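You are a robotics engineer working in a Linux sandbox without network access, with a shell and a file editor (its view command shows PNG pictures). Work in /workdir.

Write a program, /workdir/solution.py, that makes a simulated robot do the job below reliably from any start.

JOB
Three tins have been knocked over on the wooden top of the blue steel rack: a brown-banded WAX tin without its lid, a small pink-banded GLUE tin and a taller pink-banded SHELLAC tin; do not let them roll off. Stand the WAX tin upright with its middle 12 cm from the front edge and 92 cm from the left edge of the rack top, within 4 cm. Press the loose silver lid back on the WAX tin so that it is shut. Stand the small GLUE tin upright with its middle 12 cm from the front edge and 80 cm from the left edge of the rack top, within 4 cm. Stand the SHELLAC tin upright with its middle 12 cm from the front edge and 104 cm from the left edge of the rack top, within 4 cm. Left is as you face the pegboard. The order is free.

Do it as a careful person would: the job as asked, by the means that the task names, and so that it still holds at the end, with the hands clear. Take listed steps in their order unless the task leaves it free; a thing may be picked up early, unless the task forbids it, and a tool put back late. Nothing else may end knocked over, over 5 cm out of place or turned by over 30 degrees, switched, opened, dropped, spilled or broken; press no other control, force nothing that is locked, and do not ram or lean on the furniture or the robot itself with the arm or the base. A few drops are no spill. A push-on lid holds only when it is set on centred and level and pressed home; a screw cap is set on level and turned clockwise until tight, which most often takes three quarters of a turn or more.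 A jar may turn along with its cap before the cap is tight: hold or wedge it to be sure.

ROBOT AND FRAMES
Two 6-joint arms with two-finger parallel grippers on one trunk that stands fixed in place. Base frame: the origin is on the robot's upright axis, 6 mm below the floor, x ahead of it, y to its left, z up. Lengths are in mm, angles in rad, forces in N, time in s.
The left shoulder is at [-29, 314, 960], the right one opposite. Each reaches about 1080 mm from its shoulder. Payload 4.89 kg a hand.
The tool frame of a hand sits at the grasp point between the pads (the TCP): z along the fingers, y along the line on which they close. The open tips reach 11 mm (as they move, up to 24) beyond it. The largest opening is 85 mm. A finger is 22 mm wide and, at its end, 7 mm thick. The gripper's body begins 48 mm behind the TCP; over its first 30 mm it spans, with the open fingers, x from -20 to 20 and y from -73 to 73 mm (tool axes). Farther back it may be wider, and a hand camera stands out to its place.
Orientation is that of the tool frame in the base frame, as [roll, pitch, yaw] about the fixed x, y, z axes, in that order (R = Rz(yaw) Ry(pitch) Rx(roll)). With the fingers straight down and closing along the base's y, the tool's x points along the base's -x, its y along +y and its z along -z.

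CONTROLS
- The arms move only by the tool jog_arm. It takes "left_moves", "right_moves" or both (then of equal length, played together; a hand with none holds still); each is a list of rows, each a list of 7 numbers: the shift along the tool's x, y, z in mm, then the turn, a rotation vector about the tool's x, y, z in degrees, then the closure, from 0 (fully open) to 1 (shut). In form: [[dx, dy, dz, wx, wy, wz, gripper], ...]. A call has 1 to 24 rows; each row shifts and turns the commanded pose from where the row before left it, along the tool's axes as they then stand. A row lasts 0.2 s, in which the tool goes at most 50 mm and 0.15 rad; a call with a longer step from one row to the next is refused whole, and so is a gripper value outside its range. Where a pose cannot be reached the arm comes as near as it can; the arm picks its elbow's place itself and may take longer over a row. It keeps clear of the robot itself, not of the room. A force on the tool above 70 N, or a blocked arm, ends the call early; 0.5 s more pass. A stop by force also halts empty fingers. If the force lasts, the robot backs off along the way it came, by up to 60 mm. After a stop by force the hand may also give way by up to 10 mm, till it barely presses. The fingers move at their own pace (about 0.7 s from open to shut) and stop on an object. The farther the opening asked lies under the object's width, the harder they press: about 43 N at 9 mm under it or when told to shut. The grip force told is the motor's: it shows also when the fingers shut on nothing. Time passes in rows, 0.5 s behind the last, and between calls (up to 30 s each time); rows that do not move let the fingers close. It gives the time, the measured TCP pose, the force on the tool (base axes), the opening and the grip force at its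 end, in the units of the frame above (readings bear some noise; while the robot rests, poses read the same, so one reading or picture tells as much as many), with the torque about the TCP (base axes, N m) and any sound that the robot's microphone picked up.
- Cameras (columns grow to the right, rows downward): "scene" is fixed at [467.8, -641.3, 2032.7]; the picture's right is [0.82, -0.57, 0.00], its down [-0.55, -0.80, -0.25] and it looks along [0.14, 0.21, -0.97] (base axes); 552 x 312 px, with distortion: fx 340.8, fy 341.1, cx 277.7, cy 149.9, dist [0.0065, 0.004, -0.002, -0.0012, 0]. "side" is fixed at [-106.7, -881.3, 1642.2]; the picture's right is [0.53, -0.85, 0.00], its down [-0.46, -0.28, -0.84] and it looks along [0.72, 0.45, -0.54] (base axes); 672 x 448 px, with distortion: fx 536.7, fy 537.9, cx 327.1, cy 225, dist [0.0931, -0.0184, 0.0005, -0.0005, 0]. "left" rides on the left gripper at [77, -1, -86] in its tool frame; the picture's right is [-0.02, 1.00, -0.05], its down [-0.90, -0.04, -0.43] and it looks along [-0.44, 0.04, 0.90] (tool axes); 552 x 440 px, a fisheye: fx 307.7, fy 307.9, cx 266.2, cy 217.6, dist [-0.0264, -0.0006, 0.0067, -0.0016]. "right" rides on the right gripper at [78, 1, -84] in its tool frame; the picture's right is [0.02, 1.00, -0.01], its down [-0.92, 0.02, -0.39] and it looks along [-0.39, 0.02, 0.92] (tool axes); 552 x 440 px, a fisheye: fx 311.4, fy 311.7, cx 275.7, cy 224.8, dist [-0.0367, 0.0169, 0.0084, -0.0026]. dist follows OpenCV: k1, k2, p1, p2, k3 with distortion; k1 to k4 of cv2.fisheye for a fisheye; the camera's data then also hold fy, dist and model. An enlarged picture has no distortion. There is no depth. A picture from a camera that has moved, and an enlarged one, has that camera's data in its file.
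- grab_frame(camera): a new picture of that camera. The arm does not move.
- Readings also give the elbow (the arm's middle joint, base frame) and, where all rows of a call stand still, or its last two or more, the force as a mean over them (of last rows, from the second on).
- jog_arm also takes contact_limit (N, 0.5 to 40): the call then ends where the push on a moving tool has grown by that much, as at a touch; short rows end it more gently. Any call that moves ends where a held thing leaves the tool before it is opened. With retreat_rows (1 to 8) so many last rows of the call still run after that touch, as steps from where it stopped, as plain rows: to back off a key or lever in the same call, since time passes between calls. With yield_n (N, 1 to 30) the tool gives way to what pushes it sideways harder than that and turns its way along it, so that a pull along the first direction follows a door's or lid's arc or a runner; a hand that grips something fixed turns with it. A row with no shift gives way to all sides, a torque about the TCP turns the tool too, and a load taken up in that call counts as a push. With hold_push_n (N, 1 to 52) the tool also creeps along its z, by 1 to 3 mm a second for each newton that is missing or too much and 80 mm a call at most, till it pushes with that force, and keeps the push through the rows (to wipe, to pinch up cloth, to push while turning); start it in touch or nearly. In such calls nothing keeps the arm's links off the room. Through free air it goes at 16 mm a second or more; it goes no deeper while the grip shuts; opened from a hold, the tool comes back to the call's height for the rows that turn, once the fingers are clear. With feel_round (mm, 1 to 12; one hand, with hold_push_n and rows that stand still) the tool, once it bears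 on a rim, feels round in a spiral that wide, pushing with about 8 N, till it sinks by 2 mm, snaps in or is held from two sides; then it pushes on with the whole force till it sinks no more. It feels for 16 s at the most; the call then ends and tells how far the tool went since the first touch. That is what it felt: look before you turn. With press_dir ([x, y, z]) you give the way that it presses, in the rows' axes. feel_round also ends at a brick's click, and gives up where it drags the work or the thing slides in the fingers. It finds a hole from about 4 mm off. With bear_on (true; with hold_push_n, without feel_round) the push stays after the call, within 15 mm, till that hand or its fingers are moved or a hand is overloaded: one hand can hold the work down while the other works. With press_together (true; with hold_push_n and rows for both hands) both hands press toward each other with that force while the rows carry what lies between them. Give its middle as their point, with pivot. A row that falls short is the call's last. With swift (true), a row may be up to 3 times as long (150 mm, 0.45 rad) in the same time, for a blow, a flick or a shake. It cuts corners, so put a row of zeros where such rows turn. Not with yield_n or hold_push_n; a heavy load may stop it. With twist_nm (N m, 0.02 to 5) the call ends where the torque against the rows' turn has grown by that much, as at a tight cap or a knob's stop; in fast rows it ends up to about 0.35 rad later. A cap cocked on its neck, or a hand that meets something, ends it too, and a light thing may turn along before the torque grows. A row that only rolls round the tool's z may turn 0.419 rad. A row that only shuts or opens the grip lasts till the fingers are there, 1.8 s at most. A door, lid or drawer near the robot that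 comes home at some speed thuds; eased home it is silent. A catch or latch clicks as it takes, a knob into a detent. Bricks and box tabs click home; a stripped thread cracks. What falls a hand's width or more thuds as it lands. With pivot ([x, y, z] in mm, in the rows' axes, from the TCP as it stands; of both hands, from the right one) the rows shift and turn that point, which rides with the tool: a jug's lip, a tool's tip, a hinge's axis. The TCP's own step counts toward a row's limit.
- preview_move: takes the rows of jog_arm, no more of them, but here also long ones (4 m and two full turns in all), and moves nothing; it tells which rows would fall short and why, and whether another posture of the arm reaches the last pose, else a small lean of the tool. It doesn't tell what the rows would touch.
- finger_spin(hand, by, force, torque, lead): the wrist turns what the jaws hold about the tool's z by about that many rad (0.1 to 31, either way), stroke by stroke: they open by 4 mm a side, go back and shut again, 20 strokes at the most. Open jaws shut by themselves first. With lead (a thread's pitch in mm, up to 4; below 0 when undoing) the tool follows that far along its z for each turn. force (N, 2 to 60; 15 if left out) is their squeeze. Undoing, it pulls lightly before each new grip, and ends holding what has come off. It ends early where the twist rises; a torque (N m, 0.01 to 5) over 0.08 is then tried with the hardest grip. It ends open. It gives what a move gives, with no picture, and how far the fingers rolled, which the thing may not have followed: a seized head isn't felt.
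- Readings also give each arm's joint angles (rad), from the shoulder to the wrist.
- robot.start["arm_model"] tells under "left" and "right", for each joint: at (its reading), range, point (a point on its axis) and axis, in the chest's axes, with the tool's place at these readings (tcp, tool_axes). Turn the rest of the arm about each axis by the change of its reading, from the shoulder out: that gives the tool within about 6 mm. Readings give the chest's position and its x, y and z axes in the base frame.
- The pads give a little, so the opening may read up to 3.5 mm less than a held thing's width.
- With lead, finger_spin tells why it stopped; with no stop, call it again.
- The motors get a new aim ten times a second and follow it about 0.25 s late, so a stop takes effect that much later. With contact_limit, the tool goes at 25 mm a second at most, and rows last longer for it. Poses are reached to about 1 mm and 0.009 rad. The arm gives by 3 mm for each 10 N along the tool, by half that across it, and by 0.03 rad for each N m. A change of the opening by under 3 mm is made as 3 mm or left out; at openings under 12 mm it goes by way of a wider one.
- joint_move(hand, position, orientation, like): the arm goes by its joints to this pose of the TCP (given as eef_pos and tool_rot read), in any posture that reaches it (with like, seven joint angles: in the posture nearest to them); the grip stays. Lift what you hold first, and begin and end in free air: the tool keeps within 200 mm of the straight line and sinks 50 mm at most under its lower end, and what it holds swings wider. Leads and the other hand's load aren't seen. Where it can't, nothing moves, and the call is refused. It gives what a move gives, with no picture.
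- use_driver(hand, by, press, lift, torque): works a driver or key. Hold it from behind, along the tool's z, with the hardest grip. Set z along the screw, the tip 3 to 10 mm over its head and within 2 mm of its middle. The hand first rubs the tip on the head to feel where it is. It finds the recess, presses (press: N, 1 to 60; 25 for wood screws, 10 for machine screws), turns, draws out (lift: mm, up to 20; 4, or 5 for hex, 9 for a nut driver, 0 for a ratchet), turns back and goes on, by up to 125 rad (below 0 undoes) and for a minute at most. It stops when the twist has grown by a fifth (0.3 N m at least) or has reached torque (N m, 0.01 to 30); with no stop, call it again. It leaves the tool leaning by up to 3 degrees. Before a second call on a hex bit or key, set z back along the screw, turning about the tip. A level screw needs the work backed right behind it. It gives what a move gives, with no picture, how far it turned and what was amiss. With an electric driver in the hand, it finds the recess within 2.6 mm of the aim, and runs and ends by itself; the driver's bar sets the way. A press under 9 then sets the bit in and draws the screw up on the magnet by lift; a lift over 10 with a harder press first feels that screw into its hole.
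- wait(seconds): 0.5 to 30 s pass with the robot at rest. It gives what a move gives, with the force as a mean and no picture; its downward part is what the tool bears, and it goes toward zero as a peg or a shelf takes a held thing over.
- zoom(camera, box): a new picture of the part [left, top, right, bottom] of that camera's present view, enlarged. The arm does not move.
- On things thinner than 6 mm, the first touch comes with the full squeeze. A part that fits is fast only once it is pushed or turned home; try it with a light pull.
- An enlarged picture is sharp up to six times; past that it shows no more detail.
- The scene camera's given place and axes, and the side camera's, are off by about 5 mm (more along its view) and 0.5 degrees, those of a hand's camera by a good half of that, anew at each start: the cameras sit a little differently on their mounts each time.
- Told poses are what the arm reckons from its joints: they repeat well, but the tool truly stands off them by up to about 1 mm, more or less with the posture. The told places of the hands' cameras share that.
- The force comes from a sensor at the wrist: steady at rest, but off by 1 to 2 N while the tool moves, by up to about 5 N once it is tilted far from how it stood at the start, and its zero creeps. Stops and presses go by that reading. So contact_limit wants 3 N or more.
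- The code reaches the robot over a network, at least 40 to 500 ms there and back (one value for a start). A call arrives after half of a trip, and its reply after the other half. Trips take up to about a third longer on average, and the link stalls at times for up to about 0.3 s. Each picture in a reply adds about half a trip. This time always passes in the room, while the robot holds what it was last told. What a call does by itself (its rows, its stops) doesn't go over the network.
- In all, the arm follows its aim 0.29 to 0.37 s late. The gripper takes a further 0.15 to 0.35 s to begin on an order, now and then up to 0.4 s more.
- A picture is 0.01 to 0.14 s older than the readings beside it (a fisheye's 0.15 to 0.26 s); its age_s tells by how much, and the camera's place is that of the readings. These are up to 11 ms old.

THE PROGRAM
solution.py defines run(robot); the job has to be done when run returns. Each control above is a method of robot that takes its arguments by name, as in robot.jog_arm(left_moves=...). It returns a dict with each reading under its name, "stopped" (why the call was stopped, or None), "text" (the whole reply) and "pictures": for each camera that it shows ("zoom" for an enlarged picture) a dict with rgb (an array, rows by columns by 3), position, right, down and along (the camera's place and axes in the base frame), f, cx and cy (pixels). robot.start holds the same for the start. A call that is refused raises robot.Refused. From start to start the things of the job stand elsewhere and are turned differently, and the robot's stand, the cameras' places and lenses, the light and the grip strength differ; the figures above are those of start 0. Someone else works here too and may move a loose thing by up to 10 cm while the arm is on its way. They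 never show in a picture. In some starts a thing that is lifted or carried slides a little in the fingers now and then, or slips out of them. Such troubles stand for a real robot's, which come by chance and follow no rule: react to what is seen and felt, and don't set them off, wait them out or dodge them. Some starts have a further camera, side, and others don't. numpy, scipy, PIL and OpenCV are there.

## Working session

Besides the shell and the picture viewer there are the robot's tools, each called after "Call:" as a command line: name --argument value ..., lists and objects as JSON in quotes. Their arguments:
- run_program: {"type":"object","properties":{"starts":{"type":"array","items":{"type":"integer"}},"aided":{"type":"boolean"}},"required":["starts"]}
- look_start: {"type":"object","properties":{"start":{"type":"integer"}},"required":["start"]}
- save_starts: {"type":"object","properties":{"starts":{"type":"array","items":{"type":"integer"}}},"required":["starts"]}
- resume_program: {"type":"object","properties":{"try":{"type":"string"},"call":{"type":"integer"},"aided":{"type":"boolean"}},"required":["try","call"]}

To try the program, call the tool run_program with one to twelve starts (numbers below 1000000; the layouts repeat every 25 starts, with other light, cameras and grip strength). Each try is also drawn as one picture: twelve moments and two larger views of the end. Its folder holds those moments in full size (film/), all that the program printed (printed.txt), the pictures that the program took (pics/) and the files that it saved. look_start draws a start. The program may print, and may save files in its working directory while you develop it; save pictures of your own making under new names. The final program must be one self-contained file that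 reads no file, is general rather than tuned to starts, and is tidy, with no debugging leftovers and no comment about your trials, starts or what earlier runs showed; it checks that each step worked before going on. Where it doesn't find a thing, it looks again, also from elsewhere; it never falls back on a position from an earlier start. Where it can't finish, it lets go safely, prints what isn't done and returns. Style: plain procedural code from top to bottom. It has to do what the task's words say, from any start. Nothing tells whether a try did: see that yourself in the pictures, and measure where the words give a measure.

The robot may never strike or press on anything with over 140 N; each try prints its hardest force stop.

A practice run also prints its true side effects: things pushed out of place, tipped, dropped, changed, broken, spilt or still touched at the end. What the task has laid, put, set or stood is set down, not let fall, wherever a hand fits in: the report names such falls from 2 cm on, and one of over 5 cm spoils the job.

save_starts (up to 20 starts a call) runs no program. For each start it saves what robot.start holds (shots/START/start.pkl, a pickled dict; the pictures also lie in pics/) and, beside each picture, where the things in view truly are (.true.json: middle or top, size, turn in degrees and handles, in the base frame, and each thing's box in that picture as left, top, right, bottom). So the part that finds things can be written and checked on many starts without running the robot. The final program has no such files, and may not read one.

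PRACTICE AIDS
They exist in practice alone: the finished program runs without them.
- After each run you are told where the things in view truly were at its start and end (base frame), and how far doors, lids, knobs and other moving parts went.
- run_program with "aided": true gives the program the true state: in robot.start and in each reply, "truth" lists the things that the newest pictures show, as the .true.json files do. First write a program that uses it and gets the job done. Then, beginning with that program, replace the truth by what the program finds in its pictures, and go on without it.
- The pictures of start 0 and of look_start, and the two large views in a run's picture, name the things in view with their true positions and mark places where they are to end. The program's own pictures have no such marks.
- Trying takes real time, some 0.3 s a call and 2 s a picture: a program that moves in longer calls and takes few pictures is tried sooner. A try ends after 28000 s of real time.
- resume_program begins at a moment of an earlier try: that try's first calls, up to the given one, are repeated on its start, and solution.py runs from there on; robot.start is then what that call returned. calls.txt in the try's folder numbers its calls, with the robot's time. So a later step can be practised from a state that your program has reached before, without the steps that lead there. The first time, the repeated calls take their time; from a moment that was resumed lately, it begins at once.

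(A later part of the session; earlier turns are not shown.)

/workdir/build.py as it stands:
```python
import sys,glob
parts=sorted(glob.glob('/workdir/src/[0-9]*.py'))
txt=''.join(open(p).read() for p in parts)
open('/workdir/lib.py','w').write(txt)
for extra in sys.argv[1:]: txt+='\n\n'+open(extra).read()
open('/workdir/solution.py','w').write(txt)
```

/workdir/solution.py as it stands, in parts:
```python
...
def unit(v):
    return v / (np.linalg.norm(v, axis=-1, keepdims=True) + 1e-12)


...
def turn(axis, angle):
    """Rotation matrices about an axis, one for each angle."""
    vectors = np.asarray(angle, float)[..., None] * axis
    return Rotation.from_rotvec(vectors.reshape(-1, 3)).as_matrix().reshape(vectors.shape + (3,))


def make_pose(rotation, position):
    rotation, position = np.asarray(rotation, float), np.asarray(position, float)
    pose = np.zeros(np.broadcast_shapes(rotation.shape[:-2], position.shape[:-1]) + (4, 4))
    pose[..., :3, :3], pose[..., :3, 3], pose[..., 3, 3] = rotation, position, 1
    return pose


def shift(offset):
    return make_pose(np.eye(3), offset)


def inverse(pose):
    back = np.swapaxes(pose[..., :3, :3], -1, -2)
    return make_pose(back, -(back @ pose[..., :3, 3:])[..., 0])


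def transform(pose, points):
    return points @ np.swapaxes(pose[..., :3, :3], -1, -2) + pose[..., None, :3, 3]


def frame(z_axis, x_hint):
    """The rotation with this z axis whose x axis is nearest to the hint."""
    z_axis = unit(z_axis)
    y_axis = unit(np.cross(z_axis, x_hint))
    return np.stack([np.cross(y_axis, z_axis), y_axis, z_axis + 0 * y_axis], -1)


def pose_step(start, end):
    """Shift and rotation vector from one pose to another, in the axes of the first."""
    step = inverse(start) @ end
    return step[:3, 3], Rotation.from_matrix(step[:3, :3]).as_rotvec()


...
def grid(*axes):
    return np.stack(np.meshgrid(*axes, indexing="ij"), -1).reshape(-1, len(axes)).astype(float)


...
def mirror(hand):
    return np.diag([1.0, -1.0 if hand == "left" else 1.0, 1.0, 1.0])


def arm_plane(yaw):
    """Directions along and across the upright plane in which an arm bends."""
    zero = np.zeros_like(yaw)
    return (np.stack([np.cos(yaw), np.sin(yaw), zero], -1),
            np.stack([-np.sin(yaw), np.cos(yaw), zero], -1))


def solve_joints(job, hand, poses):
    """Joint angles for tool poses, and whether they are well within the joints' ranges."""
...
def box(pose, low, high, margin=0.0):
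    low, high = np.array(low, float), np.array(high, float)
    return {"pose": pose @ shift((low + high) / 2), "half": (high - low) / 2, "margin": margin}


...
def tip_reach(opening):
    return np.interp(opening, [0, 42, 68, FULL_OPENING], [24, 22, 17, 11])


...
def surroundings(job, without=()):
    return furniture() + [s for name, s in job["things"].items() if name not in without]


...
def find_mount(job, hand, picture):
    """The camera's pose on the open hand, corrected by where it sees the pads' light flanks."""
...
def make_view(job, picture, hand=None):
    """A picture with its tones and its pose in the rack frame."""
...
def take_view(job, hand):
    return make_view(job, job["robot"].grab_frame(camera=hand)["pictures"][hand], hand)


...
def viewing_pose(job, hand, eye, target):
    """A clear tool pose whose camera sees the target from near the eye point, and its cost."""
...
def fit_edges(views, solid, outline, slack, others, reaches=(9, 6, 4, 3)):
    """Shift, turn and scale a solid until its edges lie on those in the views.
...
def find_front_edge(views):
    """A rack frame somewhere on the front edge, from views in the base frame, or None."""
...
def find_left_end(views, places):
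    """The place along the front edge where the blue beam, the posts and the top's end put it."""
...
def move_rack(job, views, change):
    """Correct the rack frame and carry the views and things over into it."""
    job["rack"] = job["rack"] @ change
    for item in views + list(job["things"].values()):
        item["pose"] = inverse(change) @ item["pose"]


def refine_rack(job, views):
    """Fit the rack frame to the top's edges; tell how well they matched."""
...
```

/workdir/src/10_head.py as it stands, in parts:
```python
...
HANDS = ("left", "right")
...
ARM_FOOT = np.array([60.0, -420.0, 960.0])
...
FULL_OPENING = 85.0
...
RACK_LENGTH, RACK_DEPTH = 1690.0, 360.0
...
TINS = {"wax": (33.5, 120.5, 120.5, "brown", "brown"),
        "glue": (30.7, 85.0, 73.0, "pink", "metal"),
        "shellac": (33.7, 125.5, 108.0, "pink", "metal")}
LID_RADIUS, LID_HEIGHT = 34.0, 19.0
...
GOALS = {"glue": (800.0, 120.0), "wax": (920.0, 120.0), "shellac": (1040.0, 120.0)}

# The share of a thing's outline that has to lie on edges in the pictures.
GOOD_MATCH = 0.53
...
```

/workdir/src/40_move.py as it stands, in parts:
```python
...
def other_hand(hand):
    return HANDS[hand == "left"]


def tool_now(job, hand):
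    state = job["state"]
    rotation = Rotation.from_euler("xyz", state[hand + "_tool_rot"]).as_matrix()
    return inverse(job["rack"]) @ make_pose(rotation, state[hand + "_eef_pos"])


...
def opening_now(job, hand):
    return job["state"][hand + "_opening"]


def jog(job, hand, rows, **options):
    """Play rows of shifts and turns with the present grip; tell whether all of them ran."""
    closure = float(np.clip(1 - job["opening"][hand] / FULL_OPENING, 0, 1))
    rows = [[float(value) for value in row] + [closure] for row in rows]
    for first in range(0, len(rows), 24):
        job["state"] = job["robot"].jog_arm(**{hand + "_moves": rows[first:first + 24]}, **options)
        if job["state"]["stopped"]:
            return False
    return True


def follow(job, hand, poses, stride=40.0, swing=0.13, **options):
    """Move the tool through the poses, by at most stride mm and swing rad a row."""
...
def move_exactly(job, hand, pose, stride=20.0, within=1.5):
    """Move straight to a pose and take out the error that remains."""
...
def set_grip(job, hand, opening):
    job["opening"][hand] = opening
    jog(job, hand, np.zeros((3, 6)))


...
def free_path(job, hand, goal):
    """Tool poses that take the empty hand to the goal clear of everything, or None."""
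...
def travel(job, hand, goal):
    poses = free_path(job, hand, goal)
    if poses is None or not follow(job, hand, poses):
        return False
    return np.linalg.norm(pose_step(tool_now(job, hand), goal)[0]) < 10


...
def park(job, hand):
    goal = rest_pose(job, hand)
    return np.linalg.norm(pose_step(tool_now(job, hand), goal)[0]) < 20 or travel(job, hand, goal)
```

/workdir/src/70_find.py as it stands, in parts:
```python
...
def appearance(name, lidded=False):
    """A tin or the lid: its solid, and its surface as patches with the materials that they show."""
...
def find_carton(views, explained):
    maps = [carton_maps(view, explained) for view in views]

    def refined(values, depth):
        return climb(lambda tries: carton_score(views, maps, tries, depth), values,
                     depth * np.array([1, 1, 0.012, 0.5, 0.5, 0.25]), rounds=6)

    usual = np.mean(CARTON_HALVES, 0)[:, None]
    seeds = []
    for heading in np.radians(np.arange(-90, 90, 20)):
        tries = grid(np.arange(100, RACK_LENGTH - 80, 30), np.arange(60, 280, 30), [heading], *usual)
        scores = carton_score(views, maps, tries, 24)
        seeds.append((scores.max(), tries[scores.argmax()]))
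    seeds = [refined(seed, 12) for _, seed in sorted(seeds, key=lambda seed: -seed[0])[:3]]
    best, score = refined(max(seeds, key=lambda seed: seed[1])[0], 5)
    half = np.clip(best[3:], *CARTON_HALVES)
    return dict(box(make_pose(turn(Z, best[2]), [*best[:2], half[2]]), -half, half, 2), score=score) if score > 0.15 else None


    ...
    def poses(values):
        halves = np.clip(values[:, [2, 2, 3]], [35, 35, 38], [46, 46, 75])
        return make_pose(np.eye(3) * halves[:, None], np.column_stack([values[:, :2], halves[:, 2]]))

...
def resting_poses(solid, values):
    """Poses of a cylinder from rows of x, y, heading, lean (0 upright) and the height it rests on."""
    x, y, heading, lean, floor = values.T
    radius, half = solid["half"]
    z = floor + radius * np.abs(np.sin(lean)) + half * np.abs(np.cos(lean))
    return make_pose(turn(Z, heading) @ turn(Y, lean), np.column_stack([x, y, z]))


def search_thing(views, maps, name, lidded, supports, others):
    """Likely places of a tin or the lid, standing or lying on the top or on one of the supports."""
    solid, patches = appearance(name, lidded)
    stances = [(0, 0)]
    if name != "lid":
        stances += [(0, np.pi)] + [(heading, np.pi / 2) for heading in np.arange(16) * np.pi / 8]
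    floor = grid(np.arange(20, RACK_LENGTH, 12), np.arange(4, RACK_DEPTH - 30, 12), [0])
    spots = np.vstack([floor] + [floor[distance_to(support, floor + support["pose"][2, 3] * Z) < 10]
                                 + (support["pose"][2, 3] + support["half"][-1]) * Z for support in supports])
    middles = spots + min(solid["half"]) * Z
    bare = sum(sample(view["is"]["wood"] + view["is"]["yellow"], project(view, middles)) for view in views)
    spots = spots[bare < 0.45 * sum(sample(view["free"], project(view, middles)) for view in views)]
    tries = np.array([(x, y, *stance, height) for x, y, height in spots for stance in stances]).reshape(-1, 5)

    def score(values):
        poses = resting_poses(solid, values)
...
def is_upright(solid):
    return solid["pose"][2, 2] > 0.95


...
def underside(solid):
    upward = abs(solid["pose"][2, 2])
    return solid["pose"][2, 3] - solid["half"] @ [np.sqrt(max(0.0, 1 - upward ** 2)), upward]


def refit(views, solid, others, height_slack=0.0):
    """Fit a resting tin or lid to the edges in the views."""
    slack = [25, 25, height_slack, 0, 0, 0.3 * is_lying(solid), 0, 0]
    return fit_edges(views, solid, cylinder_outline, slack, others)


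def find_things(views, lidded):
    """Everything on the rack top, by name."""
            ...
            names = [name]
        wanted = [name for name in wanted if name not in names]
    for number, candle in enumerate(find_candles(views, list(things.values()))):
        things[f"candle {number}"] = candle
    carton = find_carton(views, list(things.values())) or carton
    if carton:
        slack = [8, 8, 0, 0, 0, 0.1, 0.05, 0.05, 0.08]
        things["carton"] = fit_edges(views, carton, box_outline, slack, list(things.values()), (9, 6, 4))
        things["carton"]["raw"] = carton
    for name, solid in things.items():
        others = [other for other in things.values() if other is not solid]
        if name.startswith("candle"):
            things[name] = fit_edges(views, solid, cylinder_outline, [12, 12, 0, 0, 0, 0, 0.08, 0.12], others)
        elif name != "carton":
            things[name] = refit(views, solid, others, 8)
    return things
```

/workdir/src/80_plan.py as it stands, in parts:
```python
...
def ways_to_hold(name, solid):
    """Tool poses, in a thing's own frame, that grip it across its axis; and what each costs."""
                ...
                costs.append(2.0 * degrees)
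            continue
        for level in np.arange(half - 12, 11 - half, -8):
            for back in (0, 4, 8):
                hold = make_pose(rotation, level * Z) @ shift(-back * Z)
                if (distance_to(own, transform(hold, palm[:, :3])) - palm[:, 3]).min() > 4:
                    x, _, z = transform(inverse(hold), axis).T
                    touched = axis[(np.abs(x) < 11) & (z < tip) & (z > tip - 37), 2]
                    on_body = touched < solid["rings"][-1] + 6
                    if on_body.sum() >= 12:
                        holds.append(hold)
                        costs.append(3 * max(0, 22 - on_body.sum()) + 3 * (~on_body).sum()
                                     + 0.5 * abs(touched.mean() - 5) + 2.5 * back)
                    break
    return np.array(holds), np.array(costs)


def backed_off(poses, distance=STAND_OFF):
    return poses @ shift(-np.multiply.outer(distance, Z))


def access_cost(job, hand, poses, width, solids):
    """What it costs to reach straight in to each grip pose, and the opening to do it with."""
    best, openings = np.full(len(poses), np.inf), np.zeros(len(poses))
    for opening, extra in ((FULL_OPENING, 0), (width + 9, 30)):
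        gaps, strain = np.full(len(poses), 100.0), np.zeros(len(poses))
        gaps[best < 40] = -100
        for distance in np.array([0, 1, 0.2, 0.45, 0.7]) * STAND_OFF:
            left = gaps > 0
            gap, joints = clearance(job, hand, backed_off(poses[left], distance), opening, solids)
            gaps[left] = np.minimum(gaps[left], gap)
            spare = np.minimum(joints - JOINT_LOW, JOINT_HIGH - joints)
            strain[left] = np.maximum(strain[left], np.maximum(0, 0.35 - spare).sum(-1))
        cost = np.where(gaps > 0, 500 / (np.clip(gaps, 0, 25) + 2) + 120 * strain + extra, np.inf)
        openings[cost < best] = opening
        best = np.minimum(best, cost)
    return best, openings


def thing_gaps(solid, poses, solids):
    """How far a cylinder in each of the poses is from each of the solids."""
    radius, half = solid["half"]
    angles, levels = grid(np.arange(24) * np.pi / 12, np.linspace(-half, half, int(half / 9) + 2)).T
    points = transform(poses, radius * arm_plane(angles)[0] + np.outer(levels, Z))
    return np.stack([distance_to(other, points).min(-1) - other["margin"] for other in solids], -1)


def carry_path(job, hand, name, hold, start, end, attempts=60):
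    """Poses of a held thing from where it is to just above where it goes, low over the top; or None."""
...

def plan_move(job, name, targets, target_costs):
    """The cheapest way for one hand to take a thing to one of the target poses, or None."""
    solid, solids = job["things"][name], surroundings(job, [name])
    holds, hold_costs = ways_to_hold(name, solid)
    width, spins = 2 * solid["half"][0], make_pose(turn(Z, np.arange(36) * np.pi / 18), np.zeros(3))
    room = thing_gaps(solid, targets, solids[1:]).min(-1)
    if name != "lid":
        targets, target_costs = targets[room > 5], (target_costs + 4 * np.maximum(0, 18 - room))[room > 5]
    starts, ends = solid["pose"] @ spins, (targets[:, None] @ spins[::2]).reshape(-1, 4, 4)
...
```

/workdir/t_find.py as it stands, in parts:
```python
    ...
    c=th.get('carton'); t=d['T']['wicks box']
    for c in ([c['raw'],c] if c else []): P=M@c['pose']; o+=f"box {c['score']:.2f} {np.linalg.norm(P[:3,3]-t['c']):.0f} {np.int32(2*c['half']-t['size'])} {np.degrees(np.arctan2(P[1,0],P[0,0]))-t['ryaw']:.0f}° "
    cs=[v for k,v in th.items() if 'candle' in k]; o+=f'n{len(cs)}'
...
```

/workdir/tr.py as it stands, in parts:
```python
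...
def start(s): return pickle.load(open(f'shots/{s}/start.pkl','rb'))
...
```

```bash
cd /workdir && python - <<'E'
p='src/70_find.py'; s=open(p).read()
s=s.replace('support["pose"][2, 3] * Z) < 10]','support["pose"][2, 3] * Z) < 30]')
s=s.replace('''        things["carton"]["raw"] = carton\n''','')
s=s.replace('''    return dict(box(make_pose(turn(Z, best[2]), [*best[:2], half[2]]), -half, half, 2), score=score) if score > 0.15 else None''','''    return dict(box(make_pose(turn(Z, best[2]), [*best[:2], half[2]]), -half, half, 2), score=score) if score > 0.25 else None''')
open(p,'w').write(s)
p='t_find.py'; s=open(p).read()
s=s.replace("[c['raw'],c]","[c]")
open(p,'w').write(s)
p='src/40_move.py'; s=open(p).read()
s=s.replace('''        if job["state"]["stopped"]:''','''        job["heard"] += job["state"].get("heard") or ""
        if job["state"]["stopped"]:''')
open(p,'w').write(s)

p='src/80_plan.py'; s=open(p).read()
s=s.replace('''on_body = touched < solid["rings"][-1] + 6''','''on_body = (touched < solid["rings"][-1] + 3) | (half - solid["rings"][-1] < 12)''')
s=s.replace("3 * (~on_body).sum()","12 * (~on_body).sum()")
a=s.index('def plan_move'); 
s=s[:a]+'''def spun(poses, count):
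    """Each pose at so many turns about its own axis."""
    return (poses[:, None] @ make_pose(turn(Z, np.arange(count) * 2 * np.pi / count), np.zeros(3))).reshape(-1, 4, 4)


def plan_move(job, name, targets, target_costs):
    """The cheapest way for one hand to take a thing to one of the target poses, or None."""
    if len(targets) == 0:
        return None
    solid = job["things"][name]
    starts, ends = spun(solid["pose"][None], 36), spun(targets, 18)
    options = []
    for hand, (hold, hold_cost) in itertools.product(HANDS, zip(*ways_to_hold(name, solid))):
        pick_costs, pick_openings = access_cost(job, hand, name, starts @ hold)
        if pick_costs.min() == np.inf:
            continue
        put_costs, put_openings = access_cost(job, hand, name, ends @ hold)
        pick_joints, put_joints = (solve_joints(job, hand, poses @ hold)[0] for poses in (starts, ends))
        total = (hold_cost + pick_costs[:, None] + put_costs + np.repeat(target_costs, 18)
                 + 8 * np.linalg.norm(pick_joints[:, None] - put_joints, axis=-1))
        for failed in job["failed grips"]:
            total += 150 * (np.abs((starts @ hold - failed) / [0.4, 0.4, 0.4, 25]).max((1, 2)) < 1)[:, None]
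        i, k = np.unravel_index(total.argmin(), total.shape)
        if total[i, k] < np.inf:
            options.append({"cost": total[i, k], "name": name, "hand": hand, "hold": hold, "start": starts[i],
                            "end": ends[k], "openings": (pick_openings[i], put_openings[k])})
    for move in sorted(options, key=lambda option: option["cost"])[:12]:
        if carry_path(job, move["hand"], name, move["hold"], move["start"], move["end"]) is not None:
            return move
    return None


def room_at(job, name, poses):
    """How much room a thing would have beside it at each pose on the top."""
    return thing_gaps(job["things"][name], poses, surroundings(job, [name])[1:]).min(-1)


def plan_to_goal(job, name):
    """Plan to put the lid on its tin, or a tin on its place (a little beside it, if need be)."""
    if name == "lid":
        return plan_move(job, name, lid_seat(job)[None], np.zeros(1))
    offsets = np.vstack([np.zeros(3), 20 * arm_plane(np.arange(6) * np.pi / 3)[0]])
    targets = shift([*GOALS[name], job["things"][name]["half"][1]] + offsets)
    room = room_at(job, name, targets)
    costs = 3 * np.linalg.norm(offsets, axis=-1) + 6 * np.maximum(0, 18 - room)
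    return plan_move(job, name, targets[room > 5], costs[room > 5])


def plan_to_ease(job, name):
    """Plan to put a thing where it is easier to take, and out of the way of the other things."""
    def awkwardness(poses):
        away = {key: np.linalg.norm(poses[:, :2, 3] - goal, axis=-1) for key, goal in GOALS.items()}
        return (0.3 * away.get(name, away["wax"]) + 100 * (1 - poses[:, 2, 2]) + 60 * poses[:, 1, 2]
                + sum(3 * np.maximum(0, 85 - away[key]) for key in GOALS if key != name))

    solid = job["things"][name]
    stances = [(0, 0)] + [(heading, np.pi / 2) for heading in np.linspace(-np.pi, 0, 5) if name != "lid"]
    spots = grid(np.arange(680, 1200, 60), (50, 120) if name == "lid" else (110,))
    targets = resting_poses(solid, np.array([(*spot, *stance, 0) for spot in spots for stance in stances]))
    costs = awkwardness(targets)
    better = (costs < awkwardness(solid["pose"][None]) - 20) & (room_at(job, name, targets) > 12)
    return plan_move(job, name, targets[better], costs[better])


def lid_seat(job):
    wax = job["things"]["wax"]
    return shift(wax["pose"][:3, 3] + (wax["half"][1] + LID_HEIGHT / 2) * Z)
'''
s=s.replace('''def access_cost(job, hand, poses, width, solids):
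    """What it costs to reach straight in to each grip pose, and the opening to do it with."""
''','''def access_cost(job, hand, name, poses):
    """What it costs to reach straight in to each pose that grips a thing, and the opening for it."""
    width, solids = 2 * job["things"][name]["half"][0], surroundings(job, [name])
    slant = np.abs(poses[:, 2, 1])
''')
s=s.replace("gaps[best < 40] = -100","gaps[(best < 40) | (slant > 0.55) | (poses[:, 2, 2] > 0.1)] = -100")
s=s.replace("    return best, openings","    return best + 250 * slant ** 2, openings")
open(p,'w').write(s)
p='src/10_head.py'; s=open(p).read()
s=s.replace("# The share of a thing","""# From where to where a hand camera looks to see the whole top.
SURVEY = (((150, -150, 420), (150, 100, 0)), ((480, -110, 420), (600, 130, 30)),
          ((700, 40, 470), (720, 120, 30)), ((880, -130, 400), (820, 130, 30)),
          ((1080, 30, 450), (1150, 120, 0)), ((1300, -110, 400), (1280, 130, 0)))

# The share of a thing""")
open(p,'w').write(s)
E
cat > src/75_look.py <<'E'


# ---------------------------------------------------------------- looking round

def find_rack(job):
    """Set the rack frame roughly; where the rack doesn't show, tip the hands and look again."""
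    robot = job["robot"]
    pictures = robot.start["pictures"]
    for _ in range(3):
        views = [make_view(job, pictures[hand], hand) for hand in HANDS] + [make_view(job, pictures["scene"])]
        edge = find_front_edge(views)
        if edge is not None:
            move_rack(job, views, edge)
            move_rack(job, views, shift(find_left_end(views, np.arange(-1600.0, 400.0, 8.0)) * X))
            return True
        for hand in HANDS:
            jog(job, hand, [[0, 0, -10, 0, 7, 0]] * 3)
        pictures = {camera: robot.grab_frame(camera=camera)["pictures"][camera] for camera in (*HANDS, "scene")}
    return False


def survey(job):
    """Look over the whole top, each time from somewhat other places, and find all things anew."""
    unseen = {"unseen": box(np.eye(4), [0, 0, 0], [RACK_LENGTH, RACK_DEPTH, 230])}
    job["things"] = job["things"] or unseen
    if not all([park(job, hand) for hand in reversed(HANDS)]):
        return False
    job["things"], views = unseen, []
    aside = (0, 70, -70)[job["surveys"] % 3] * X
    job["surveys"] += 1
    for eye, target in np.array(SURVEY, float):
        nearer = min(HANDS, key=lambda side: np.linalg.norm(transform(job["rack"], eye[None]) - mirror(side)[:3, :3] @ ARM_FOOT))
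        hand = "left" if eye[0] < 600 else "right" if eye[0] > 800 else nearer
        park(job, other_hand(hand))
        pose, cost = viewing_pose(job, hand, eye + aside, target)
        if cost < np.inf and travel(job, hand, pose):
            views.append(take_view(job, hand))
    if not views:
        return False
    if job["rack match"] < GOOD_MATCH:
        job["rack match"] = refine_rack(job, views)
    job["things"] = find_things(views, job["shut"])
    return job["rack match"] >= GOOD_MATCH


def confirm(job, view, name):
    """Fit a thing anew to one close view; tell whether it is still about where it was."""
    known = job["things"][name]
    seen = refit([view], known, [other for other in job["things"].values() if other is not known], 3)
    if seen["match"] < GOOD_MATCH or np.linalg.norm((seen["pose"] - known["pose"])[:3, 3]) > 12:
        return False
    job["things"][name] = seen
    return True


def look_in_hand(job, view, move):
    """Find how the held thing now sits in the fingers; tell whether it showed clearly."""
    hand, name = move["hand"], move["name"]
    solid, view = job["things"][name], dict(view, pose=job["mount"][hand])
    held = inverse(move["hold"])
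    sinking = tool_now(job, hand)[2, :3] * [-1, 0, -1]
    best = {"match": 0.0}
    for slide, swing in itertools.product((0, 10, 20), (0, -0.25, 0.25, -0.5, 0.5)):
        guess = dict(solid, pose=make_pose(turn(Y, swing), slide * sinking) @ held)
        seen = fit_edges([view], guess, cylinder_outline, [10, 2, 10, 0, 0.2, 0, 0, 0], [], (5, 4, 3, 2, 1.5))
        best = max(best, seen, key=lambda fit: fit["match"])
        if best["match"] > 0.75:
            break
    if best["match"] > GOOD_MATCH:
        move["hold"] = inverse(best["pose"])
    solid["pose"] = tool_now(job, hand) @ inverse(move["hold"])
    return best["match"] > GOOD_MATCH
E
cat > src/90_act.py <<'E'


# ---------------------------------------------------------------- handling

def is_holding(job, move):
    return abs(opening_now(job, move["hand"]) + 1.5 - 2 * job["things"][move["name"]]["half"][0]) < 4


def pick_up(job, move):
    """Go to a thing, looking twice on the way whether it is still there, and grip it."""
    hand, name = move["hand"], move["name"]
    job["things"][name]["pose"] = move["start"]
    park(job, other_hand(hand))
    set_grip(job, hand, FULL_OPENING)
    path = free_path(job, hand, backed_off(move["start"] @ move["hold"]))
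    if path is None:
        job["failed grips"].append(move["start"] @ move["hold"])
        return False
    near = (np.linalg.norm(path[:, :3, 3] - path[-1, :3, 3], axis=-1) < 80) & (path[:, :3, 2] @ path[-1, :3, 2] > 0.95)
    for leg in (path[:near.argmax() + 1], path[near.argmax():]):
        if not follow(job, hand, leg, 30) or not confirm(job, take_view(job, hand), name):
            return False
    grip = job["things"][name]["pose"] @ move["hold"]
    set_grip(job, hand, move["openings"][0])
    if move_exactly(job, hand, backed_off(grip)) and follow(job, hand, [grip], 4, contact_limit=5):
        set_grip(job, hand, 0)
        if is_holding(job, move):
            return True
    job["failed grips"].append(grip)
    let_go(job, hand, move["openings"][0])
    return False


def let_go(job, hand, opening):
    set_grip(job, hand, opening)
    follow(job, hand, [backed_off(tool_now(job, hand))], 12)
    set_grip(job, hand, FULL_OPENING)


def lower(job, hand, depth):
    """Go down until something bears the hand or its load, twice at the same height."""
    bottom = shift(-depth * Z) @ tool_now(job, hand)
    for _ in range(6):
        height = tool_now(job, hand)[2, 3]
        if follow(job, hand, [bottom], 2, contact_limit=4):
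            return False
        if height - tool_now(job, hand)[2, 3] < 2:
            break
    return True


def carry(job, move):
    """Take the held thing to just above its end pose, making up for any slide in the fingers."""
    hand, name = move["hand"], move["name"]
    for _ in range(4):
        hold = move["hold"]
        now = tool_now(job, hand) @ inverse(hold)
        ends = spun(move["end"][None], 36)
        costs = access_cost(job, hand, name, ends @ hold)[0] + 60 * (1 - ends[:, :3, 0] @ move["end"][:3, 0])
        move["end"] = ends[costs.argmin()]
        path = carry_path(job, hand, name, hold, now, move["end"])
        if path is None or not follow(job, hand, path @ hold, 20, 0.08) or not is_holding(job, move):
            return False
        look_in_hand(job, take_view(job, hand), move)
        slide, swing = pose_step(inverse(hold), inverse(move["hold"]))
        if np.linalg.norm(slide[:2]) < 8 and np.linalg.norm(swing) < 0.07:
            break
    return True


def put_down(job, move):
    """Lower the held thing until it rests and let go of it; tell whether it stands as it was put."""
    hand, name = move["hand"], move["name"]
    solid = job["things"][name]
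    solid["pose"] = tool_now(job, hand) @ inverse(move["hold"])
    rests = is_holding(job, move) and lower(job, hand, underside(solid) + 10)
    solid["pose"] = tool_now(job, hand) @ inverse(move["hold"])
    solid["pose"][:3, :3] = move["end"][:3, :3]
    let_go(job, hand, move["openings"][1])
    return rests and confirm(job, take_view(job, hand), name)


def centre_lid(job, move):
    """Bring the held lid level and centred just above the tin's rim, going by both in one picture."""
    hand = move["hand"]
    for _ in range(5):
        view = take_view(job, hand)
        if not look_in_hand(job, view, move) or not confirm(job, view, "wax"):
            return False
        lid = job["things"]["lid"]["pose"]
        aim = make_pose(frame(Z, lid[:3, 0]), lid_seat(job)[:3, 3] + LID_HOVER * Z)
        if np.linalg.norm((aim - lid)[:3, 3] * [1, 1, 0.2]) < 0.8 and lid[2, 2] > np.cos(0.025):
            break
        if not follow(job, hand, [aim @ move["hold"]], 6, 0.04):
            return False
    return is_holding(job, move)


def press_down(job, hand, force):
    """Press straight down. The arm gives twice as much along the tool as across it."""
    way = unit(-tool_now(job, hand)[2, :3] * [0.5, 0.5, 1])
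    jog(job, hand, np.zeros((10, 6)), hold_push_n=force, press_dir=way.tolist())
    return "snap" in job["heard"] or "click" in job["heard"]


def press_with_fingertips(job, move):
    """Let go of the lid and press on its middle with the shut fingers."""
    hand = move["hand"]
    tool = tool_now(job, hand)
    fingertips = tip_reach(0) * Z - np.clip(40 * tool[2, 0], -10, 10) * X
    above = make_pose(tool[:3, :3], lid_seat(job)[:3, 3] + (LID_HEIGHT / 2 + 15) * Z) @ shift(-fingertips)
    set_grip(job, hand, FULL_OPENING)
    if not move_exactly(job, hand, above, 10):
        return False
    set_grip(job, hand, 0)
    return lower(job, hand, 25) and press_down(job, hand, 52)


def put_lid_on(job, move):
    """Set the held lid on the WAX tin and press it until it snaps home."""
    hand = move["hand"]
    job["heard"] = ""
    if not centre_lid(job, move) or not lower(job, hand, LID_HOVER + 8):
        move["end"] = move["start"]
        if is_holding(job, move):
            carry(job, move)
        put_down(job, move)
        return False
    job["shut"] = press_down(job, hand, 22)
    press_down(job, hand, 2)
    job["shut"] = job["shut"] or press_with_fingertips(job, move)
    if job["opening"][hand] == 0 and not is_holding(job, move):
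        press_down(job, hand, 2)
        follow(job, hand, [shift(15 * Z) @ tool_now(job, hand)], 6)
    let_go(job, hand, FULL_OPENING)
    job["things"]["lid"]["pose"] = lid_seat(job)
    if job["shut"]:
        pose = shift(LID_HEIGHT / 2 * Z) @ job["things"]["wax"]["pose"]
        job["things"]["wax"] = dict(appearance("wax", True)[0], pose=pose)
        del job["things"]["lid"]
    return job["shut"] and confirm(job, take_view(job, hand), "wax")


def make_move(job, move):
    """Carry out a planned move; tell whether it went as planned."""
    if not pick_up(job, move):
        return False
    if not carry(job, move):
        put_down(job, move)
        return False
    onto_tin = move["name"] == "lid" and move["end"][2, 3] > LID_HEIGHT
    return put_lid_on(job, move) if onto_tin else put_down(job, move)


# ---------------------------------------------------------------- the job

def is_placed(job, name):
    solid = job["things"].get(name)
    return (solid is not None and is_upright(solid) and underside(solid) < 12
            and np.linalg.norm(solid["pose"][:2, 3] - GOALS[name]) < 30)


def left_to_do(job):
    return [name for name in GOALS if not is_placed(job, name)] + ([] if job["shut"] else ["lid"])


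def next_move(job):
    """The easiest move that gets a thing to its goal; failing that, one that makes the rest easier."""
    names = [name for name in left_to_do(job) if name in job["things"]]
    moves = [plan_to_goal(job, name) for name in names if name != "lid" or is_placed(job, "wax")]
    if not any(moves):
        moves = [plan_to_ease(job, name) for name in names]
    return min(filter(None, moves), key=lambda move: move["cost"], default=None)


def work(job):
    """Survey the top and move things until a fresh survey shows the job done."""
    idle = 0
    while idle < 3 and job["surveys"] < 12:
        idle += 1
        if not survey(job):
            continue
        if not left_to_do(job):
            return
        for _ in range(8):
            move = next_move(job)
            if move:
                idle = 0
            if not move or not make_move(job, move):
                break


def run(robot):
    job = {"robot": robot, "state": robot.start, "rack": np.eye(4), "rack match": 0.0, "things": {},
           "opening": dict.fromkeys(HANDS, FULL_OPENING), "heard": "", "shut": False, "surveys": 0,
           "failed grips": []}
    job["mount"] = {hand: find_mount(job, hand, robot.start["pictures"][hand]) for hand in HANDS}
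    if find_rack(job):
        work(job)
        for hand in HANDS:
            park(job, hand)
    for name in left_to_do(job):
        print("Not done:", "the WAX tin is not shut." if name == "lid" else f"the {name.upper()} tin is not on its place.")
E
cat > dev/rec.py <<'E'
import pickle, time
np.set_printoptions(suppress=True,precision=1,linewidth=200)
LOG=open('log.txt','w'); REC={'surveys':[],'confirm':[],'inhand':[],'fails':[]}; G={'truth':[],'job':None,'n':0}
def log(*a): print(f"[{G['job']['state']['t'] if G['job'] else 0:.0f}s #{G['n']}]",*a,file=LOG,flush=True)
class Spy:
    def __init__(s,r): s.r=r; s.start=r.start; s.Refused=r.Refused
    def __getattr__(s,n):
        def f(**k):
            o=getattr(s.r,n)(**k); G['n']+=1
            if n=='grab_frame': G['truth']=o.get('truth',[])
            if o.get('heard'): log('  HEARD',n,o['heard'])
            h='left' if 'left_moves' in k else 'right'
            if o.get('stopped') and 'as much as was asked' not in o['stopped']: log('  STOPPED',o['stopped'][:150],o[h+'_opening'])
            if 'hold_push_n' in k: log('  press',k['hold_push_n'],o[h+'_wrist_force'],o[h+'_eef_pos'],o[h+'_opening'])
            return o
        return f
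def true_c(job,name):
    T={t['name']:t for t in G['truth'] if 'centre' in t}; k='wax tin lid' if name=='lid' else name+' tin'
    if k not in T: return None
    return transform(inverse(job['rack']),np.array([T[k]['centre']],float))[0],T[k]['tilt']
def err(job,name):
    t=true_c(job,name); s=job['things'].get(name)
    if t is None or s is None: return ''
    c=s['pose'][:3,3]-(0 if name=='lid' else (s['half'][1]-TINS[name][2]/2))*s['pose'][:3,2]
    return f"err {c-t[0]} tilt {np.degrees(np.arccos(min(1,s['pose'][2,2]))):.1f}/{t[1]}"
def slim(v):
    o={k:x for k,x in v.items() if k not in('tone','is','free')}; o['free']=v['free']>0.5; return o
def copyjob(job): return pickle.loads(pickle.dumps({k:({a:b for a,b in v.items() if a not in('pictures',)} if k=='state' else v) for k,v in job.items() if k!='robot'}))
def where(s): return f"{np.int32(s['pose'][:3,3])}"+('' if s['pose'][2,2]>.9 else f"L{np.degrees(np.arctan2(s['pose'][1,2],s['pose'][0,2])):.0f}" if s['pose'][2,2]>-.9 else 'INV')
def wrap(name,after=None,before=None):
    f=globals()[name]
    def g(*a,**k):
        b=before(*a) if before else None
        r=f(*a,**k)
        if after: after(r,b,*a)
        return r
    globals()[name]=g
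wrap('find_rack',before=lambda job:G.update(job=job))
wrap('take_view',lambda r,b,job,h:r.update(truth=G['truth'],hand=h,n=G['n']))
wrap('fit_edges',lambda r,b,*a:G.update(match=r['match'],fits=G.get('fits',0)+1,best=max(G.get('best',0),r['match'])))
def _ft(r,b,views,lidded):
    REC['surveys'].append(dict(views=[slim(v) for v in views],job=copyjob(G['job']),things=pickle.loads(pickle.dumps(r))))
    log('SURVEY',' '.join(f"{n[:4]}{where(s)}{s['match']:.2f}" for n,s in r.items()),f"rack {G['job']['rack match']:.2f}")
wrap('find_things',_ft)
def _cf(r,b,job,view,name):
    REC['confirm'].append(dict(view=slim(view),job=b,name=name,ok=r))
    log('  confirm',name,r,f"{G['match']:.2f}",'moved',(job['things'][name]['pose']-b['things'][name]['pose'])[:3,3],err(job,name))
wrap('confirm',_cf,lambda job,v,n:copyjob(job))
def _ih(r,b,job,view,move):
    REC['inhand'].append(dict(view=slim(view),job=b[0],move=b[1],ok=r)); d,w=pose_step(inverse(b[1]['hold']),inverse(move['hold']))
    log('  in hand',move['name'],r,f"{G['best']:.2f} x{G['fits']}",d,f'{np.degrees(np.linalg.norm(w)):.1f}°',err(job,move['name']))
wrap('look_in_hand',_ih,lambda job,v,m:(G.update(fits=0,best=0),(copyjob(job),dict(m)))[1])
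def _mm0(job,m):
    H=m['hold']; log('MOVE',m['name'],m['hand'],f"cost {m['cost']:.0f} lean {np.degrees(np.arccos(-H[2,2])):.0f} z{H[2,3]:.0f}",m['openings'][0],where({'pose':m['start']}),'->',where({'pose':m['end']})); return copyjob(job)
def _mm(r,b,job,m):
    log('  =>',r); G.setdefault('sum',[]).append(m['name'][0]+m['hand'][0].upper()+('' if r else '!'))
wrap('make_move',_mm,_mm0)
def _nm(r,b,job):
    if r is None and left_to_do(job): log('NO PLAN',left_to_do(job)); REC['fails'].append(copyjob(job)); G.setdefault('sum',[]).append('noplan')
wrap('next_move',_nm)
for _n in ('pick_up','carry','lower','centre_lid','park','travel','move_exactly','press_with_fingertips'):
    wrap(_n,(lambda n:lambda r,b,*a:None if r else log('  FAILED',n))(_n))
wrap('lower',lambda r,b,job,h,d:log('  lowered',f'{b-tool_now(job,h)[2,3]:.1f} of {d:.1f}',opening_now(job,h)),lambda job,h,d:tool_now(job,h)[2,3])
_run=run
def run(robot):
    REC['start']=robot.start
    try: _run(Spy(robot))
    finally:
        pickle.dump(REC,open('rec.pkl','wb')); print(' '.join(G.get('sum',[])),'surveys',len(REC['surveys']))
E
python build.py dev/rec.py && python -c "import ast;ast.parse(open('solution.py').read())"
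```

```text
(no output)
```

Call:
run_program --starts '[0,2,14,23]' --aided true

```text
start 0: the program crashed; ended at 847 s after 347 calls; force stops 0; side effects: tin lid is still touched; picture: runs/011_start0/film.png
truly, at the start (base frame, mm): wax tin middle [715.0, -246.0, 969.0], turned -90.0 degrees; steel rack top top [730.0, -434.0, 821.0], turned -90.0 degrees; glue tin middle [630.0, -246.0, 945.0], turned -90.0 degrees; shellac tin middle [660.0, -822.0, 855.0], turned -94.0 degrees; glue tin lid middle [630.0, -246.0, 988.0], turned -90.0 degrees
truly, at the end (base frame, mm): wax tin middle [668.0, -508.0, 881.0], turned -123.0 degrees; steel rack top top [730.0, -434.0, 821.0], turned -90.0 degrees; glue tin middle [672.0, -391.0, 858.0], turned -109.0 degrees; shellac tin middle [671.0, -631.0, 875.0], turned -95.0 degrees; wax tin lid middle [668.0, -508.0, 991.0], turned -99.0 degrees; shellac tin lid middle [671.0, -631.0, 938.0], turned -95.0 degrees; glue tin lid middle [672.0, -391.0, 900.0], turned -108.0 degrees; chalk paint tin middle [845.0, -474.0, 1085.0], turned 4.0 degrees; chalk paint tin middle [853.0, -616.0, 1085.0], turned -78.0 degrees; chalk paint tin lid middle [845.0, -474.0, 1147.0], turned 4.0 degrees; chalk paint tin middle [847.0, -347.0, 1085.0], turned -52.0 degrees; chalk paint tin lid middle [853.0, -616.0, 1147.0], turned -78.0 degrees; chalk paint tin middle [842.0, -714.0, 1085.0], turned -33.0 degrees; chalk paint tin lid middle [847.0, -347.0, 1147.0], turned -52.0 degrees; chalk paint tin lid middle [842.0, -714.0, 1147.0], turned -33.0 degrees; chalk paint tin middle [844.0, -242.0, 1085.0], turned -96.0 degrees
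truly, parts that move: white pail bail turns from 0 (shut) to 236 (open) degrees: -0 at the start, -0 to -0 on the way, -0 at the end
wR gR! gR! gR! gR! gR! gR! gR! gR! gR! gR! sR gR surveys 11
Traceback (most recent call last):
  File "solution.py", line 1479, in run
    try: _run(Spy(robot))
         ~~~~^^^^^^^^^^^^
  File "solution.py", line 1406, in run
    work(job)
    ~~~~^^^^^
  File "solution.py", line 1396, in work
    if not move or not make_move(job, move):
                       ~~~~~~~~~^^^^^^^^^^^
  File "solution.py", line 1446, in g
    r=f(*a,**k)
  File "solution.py", line 1359, in make_move
    return put_lid_on(job, move) if onto_tin else put_down(job, move)
           ~~~~~~~~~~^^^^^^^^^^^
  File "solution.py", line 1330, in put_lid_on
    if not centre_lid(job, move) or not lower(job, hand, LID_HOVER + 8):
           ~~~~~~~~~~^^^^^^^^^^^
  File "solution.py", line 1446, in g
    r=f(*a,**k)
  File "solution.py", line 1298, in centre_lid
    aim = make_pose(frame(Z, lid[:3, 0]), lid_seat(job)[:3, 3] + LID_HOVER * Z)
                                                                 ^^^^^^^^^
NameError: name 'LID_HOVER' is not defined

start 2: the program ran to its end; ended at 234 s after 94 calls; force stops 0; side effects: none; picture: runs/011_start2/film.png
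truly, at the start (base frame, mm): wax tin middle [771.0, 309.0, 842.0], turned -118.0 degrees; steel rack top top [832.0, 233.0, 809.0], turned -45.0 degrees; glue tin middle [627.0, 294.0, 846.0], turned -45.0 degrees; shellac tin middle [995.0, -28.0, 863.0], turned -45.0 degrees; chalk paint tin lid middle [619.0, 596.0, 1136.0], turned -68.0 degrees; chalk paint tin lid middle [708.0, 508.0, 1136.0], turned 24.0 degrees
truly, at the end (base frame, mm): wax tin middle [771.0, 309.0, 842.0], turned -118.0 degrees; steel rack top top [832.0, 233.0, 809.0], turned -45.0 degrees; glue tin middle [760.0, 218.0, 846.0], turned -57.0 degrees; shellac tin middle [929.0, 50.0, 863.0], turned -28.0 degrees; chalk paint tin lid middle [619.0, 596.0, 1136.0], turned -68.0 degrees; chalk paint tin lid middle [708.0, 508.0, 1136.0], turned 24.0 degrees; chalk paint tin middle [619.0, 596.0, 1073.0], turned -68.0 degrees
Not done: the WAX tin is not on its place.
Not done: the WAX tin is not shut.
gL sL noplan noplan noplan noplan surveys 4

start 14: the program crashed; ended at 179 s after 82 calls; force stops 0; side effects: tin lid is still touched; picture: runs/011_start14/film.png
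truly, at the start (base frame, mm): wax tin middle [677.0, -295.0, 854.0], turned 0.0 degrees; steel rack top top [720.0, -409.0, 820.0], turned -90.0 degrees; glue tin middle [604.0, -279.0, 851.0], turned -9.0 degrees; shellac tin middle [649.0, -855.0, 874.0], turned -90.0 degrees
truly, at the end (base frame, mm): wax tin middle [659.0, -482.0, 881.0], turned -33.0 degrees; steel rack top top [720.0, -409.0, 820.0], turned -90.0 degrees; glue tin middle [600.0, -275.0, 851.0], turned -7.0 degrees; shellac tin middle [664.0, -599.0, 874.0], turned -99.0 degrees; wax tin lid middle [661.0, -485.0, 978.0], turned -92.0 degrees; shellac tin lid middle [664.0, -599.0, 937.0], turned -99.0 degrees; chalk paint tin middle [828.0, -437.0, 1084.0], turned -9.0 degrees; glue tin lid middle [595.0, -317.0, 851.0], turned -7.0 degrees; chalk paint tin middle [835.0, -592.0, 1084.0], turned 3.0 degrees; chalk paint tin lid middle [828.0, -437.0, 1147.0], turned -9.0 degrees; chalk paint tin lid middle [835.0, -592.0, 1147.0], turned 3.0 degrees; chalk paint tin middle [843.0, -322.0, 1084.0], turned -86.0 degrees; chalk paint tin middle [831.0, -687.0, 1084.0], turned -68.0 degrees; chalk paint tin lid middle [843.0, -322.0, 1147.0], turned -86.0 degrees; chalk paint tin lid middle [831.0, -687.0, 1147.0], turned -68.0 degrees; chalk paint tin middle [828.0, -214.0, 1084.0], turned -44.0 degrees
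sR wR! wR surveys 2
Traceback (most recent call last):
  File "solution.py", line 1479, in run
    try: _run(Spy(robot))
         ~~~~^^^^^^^^^^^^
  File "solution.py", line 1406, in run
    work(job)
    ~~~~^^^^^
  File "solution.py", line 1396, in work
    if not move or not make_move(job, move):
                       ~~~~~~~~~^^^^^^^^^^^
  File "solution.py", line 1446, in g
    r=f(*a,**k)
  File "solution.py", line 1359, in make_move
    return put_lid_on(job, move) if onto_tin else put_down(job, move)
           ~~~~~~~~~~^^^^^^^^^^^
  File "solution.py", line 1330, in put_lid_on
    if not centre_lid(job, move) or not lower(job, hand, LID_HOVER + 8):
           ~~~~~~~~~~^^^^^^^^^^^
  File "solution.py", line 1446, in g
    r=f(*a,**k)
  File "solution.py", line 1298, in centre_lid
    aim = make_pose(frame(Z, lid[:3, 0]), lid_seat(job)[:3, 3] + LID_HOVER * Z)
                                                                 ^^^^^^^^^
NameError: name 'LID_HOVER' is not defined

start 23: the program crashed; ended at 226 s after 97 calls; force stops 0; side effects: tin lid is still touched; picture: runs/011_start23/film.png
truly, at the start (base frame, mm): wax tin middle [695.0, 284.0, 965.0], turned -39.0 degrees; steel rack top top [859.0, 105.0, 812.0], turned -49.0 degrees; glue tin middle [654.0, 221.0, 942.0], turned -149.0 degrees; shellac tin middle [1103.0, -278.0, 866.0], turned -49.0 degrees
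truly, at the end (base frame, mm): wax tin middle [860.0, 11.0, 872.0], turned -63.0 degrees; steel rack top top [859.0, 105.0, 812.0], turned -49.0 degrees; glue tin middle [781.0, 98.0, 849.0], turned -154.0 degrees; shellac tin middle [940.0, -81.0, 866.0], turned 23.0 degrees; wax tin lid middle [866.0, 15.0, 975.0], turned -51.0 degrees; shellac tin lid middle [940.0, -81.0, 929.0], turned 23.0 degrees; glue tin lid middle [781.0, 98.0, 892.0], turned -154.0 degrees; chalk paint tin middle [955.0, 160.0, 1076.0], turned -39.0 degrees; chalk paint tin middle [1068.0, 46.0, 1076.0], turned 41.0 degrees; chalk paint tin lid middle [955.0, 160.0, 1139.0], turned -39.0 degrees; chalk paint tin middle [888.0, 245.0, 1076.0], turned -64.0 degrees; chalk paint tin lid middle [1068.0, 46.0, 1139.0], turned 41.0 degrees; chalk paint tin lid middle [888.0, 245.0, 1139.0], turned -64.0 degrees; chalk paint tin middle [1124.0, -31.0, 1076.0], turned 32.0 degrees; chalk paint tin lid middle [1124.0, -31.0, 1139.0], turned 32.0 degrees; chalk paint tin middle [824.0, 315.0, 1076.0], turned 18.0 degrees
gR wR! wR sR surveys 2
Traceback (most recent call last):
  File "solution.py", line 1479, in run
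    try: _run(Spy(robot))
         ~~~~^^^^^^^^^^^^
  File "solution.py", line 1406, in run
    work(job)
    ~~~~^^^^^
  File "solution.py", line 1396, in work
    if not move or not make_move(job, move):
                       ~~~~~~~~~^^^^^^^^^^^
  File "solution.py", line 1446, in g
    r=f(*a,**k)
  File "solution.py", line 1359, in make_move
    return put_lid_on(job, move) if onto_tin else put_down(job, move)
           ~~~~~~~~~~^^^^^^^^^^^
  File "solution.py", line 1330, in put_lid_on
    if not centre_lid(job, move) or not lower(job, hand, LID_HOVER + 8):
           ~~~~~~~~~~^^^^^^^^^^^
  File "solution.py", line 1446, in g
    r=f(*a,**k)
  File "solution.py", line 1298, in centre_lid
    aim = make_pose(frame(Z, lid[:3, 0]), lid_seat(job)[:3, 3] + LID_HOVER * Z)
                                                                 ^^^^^^^^^
NameError: name 'LID_HOVER' is not defined
```

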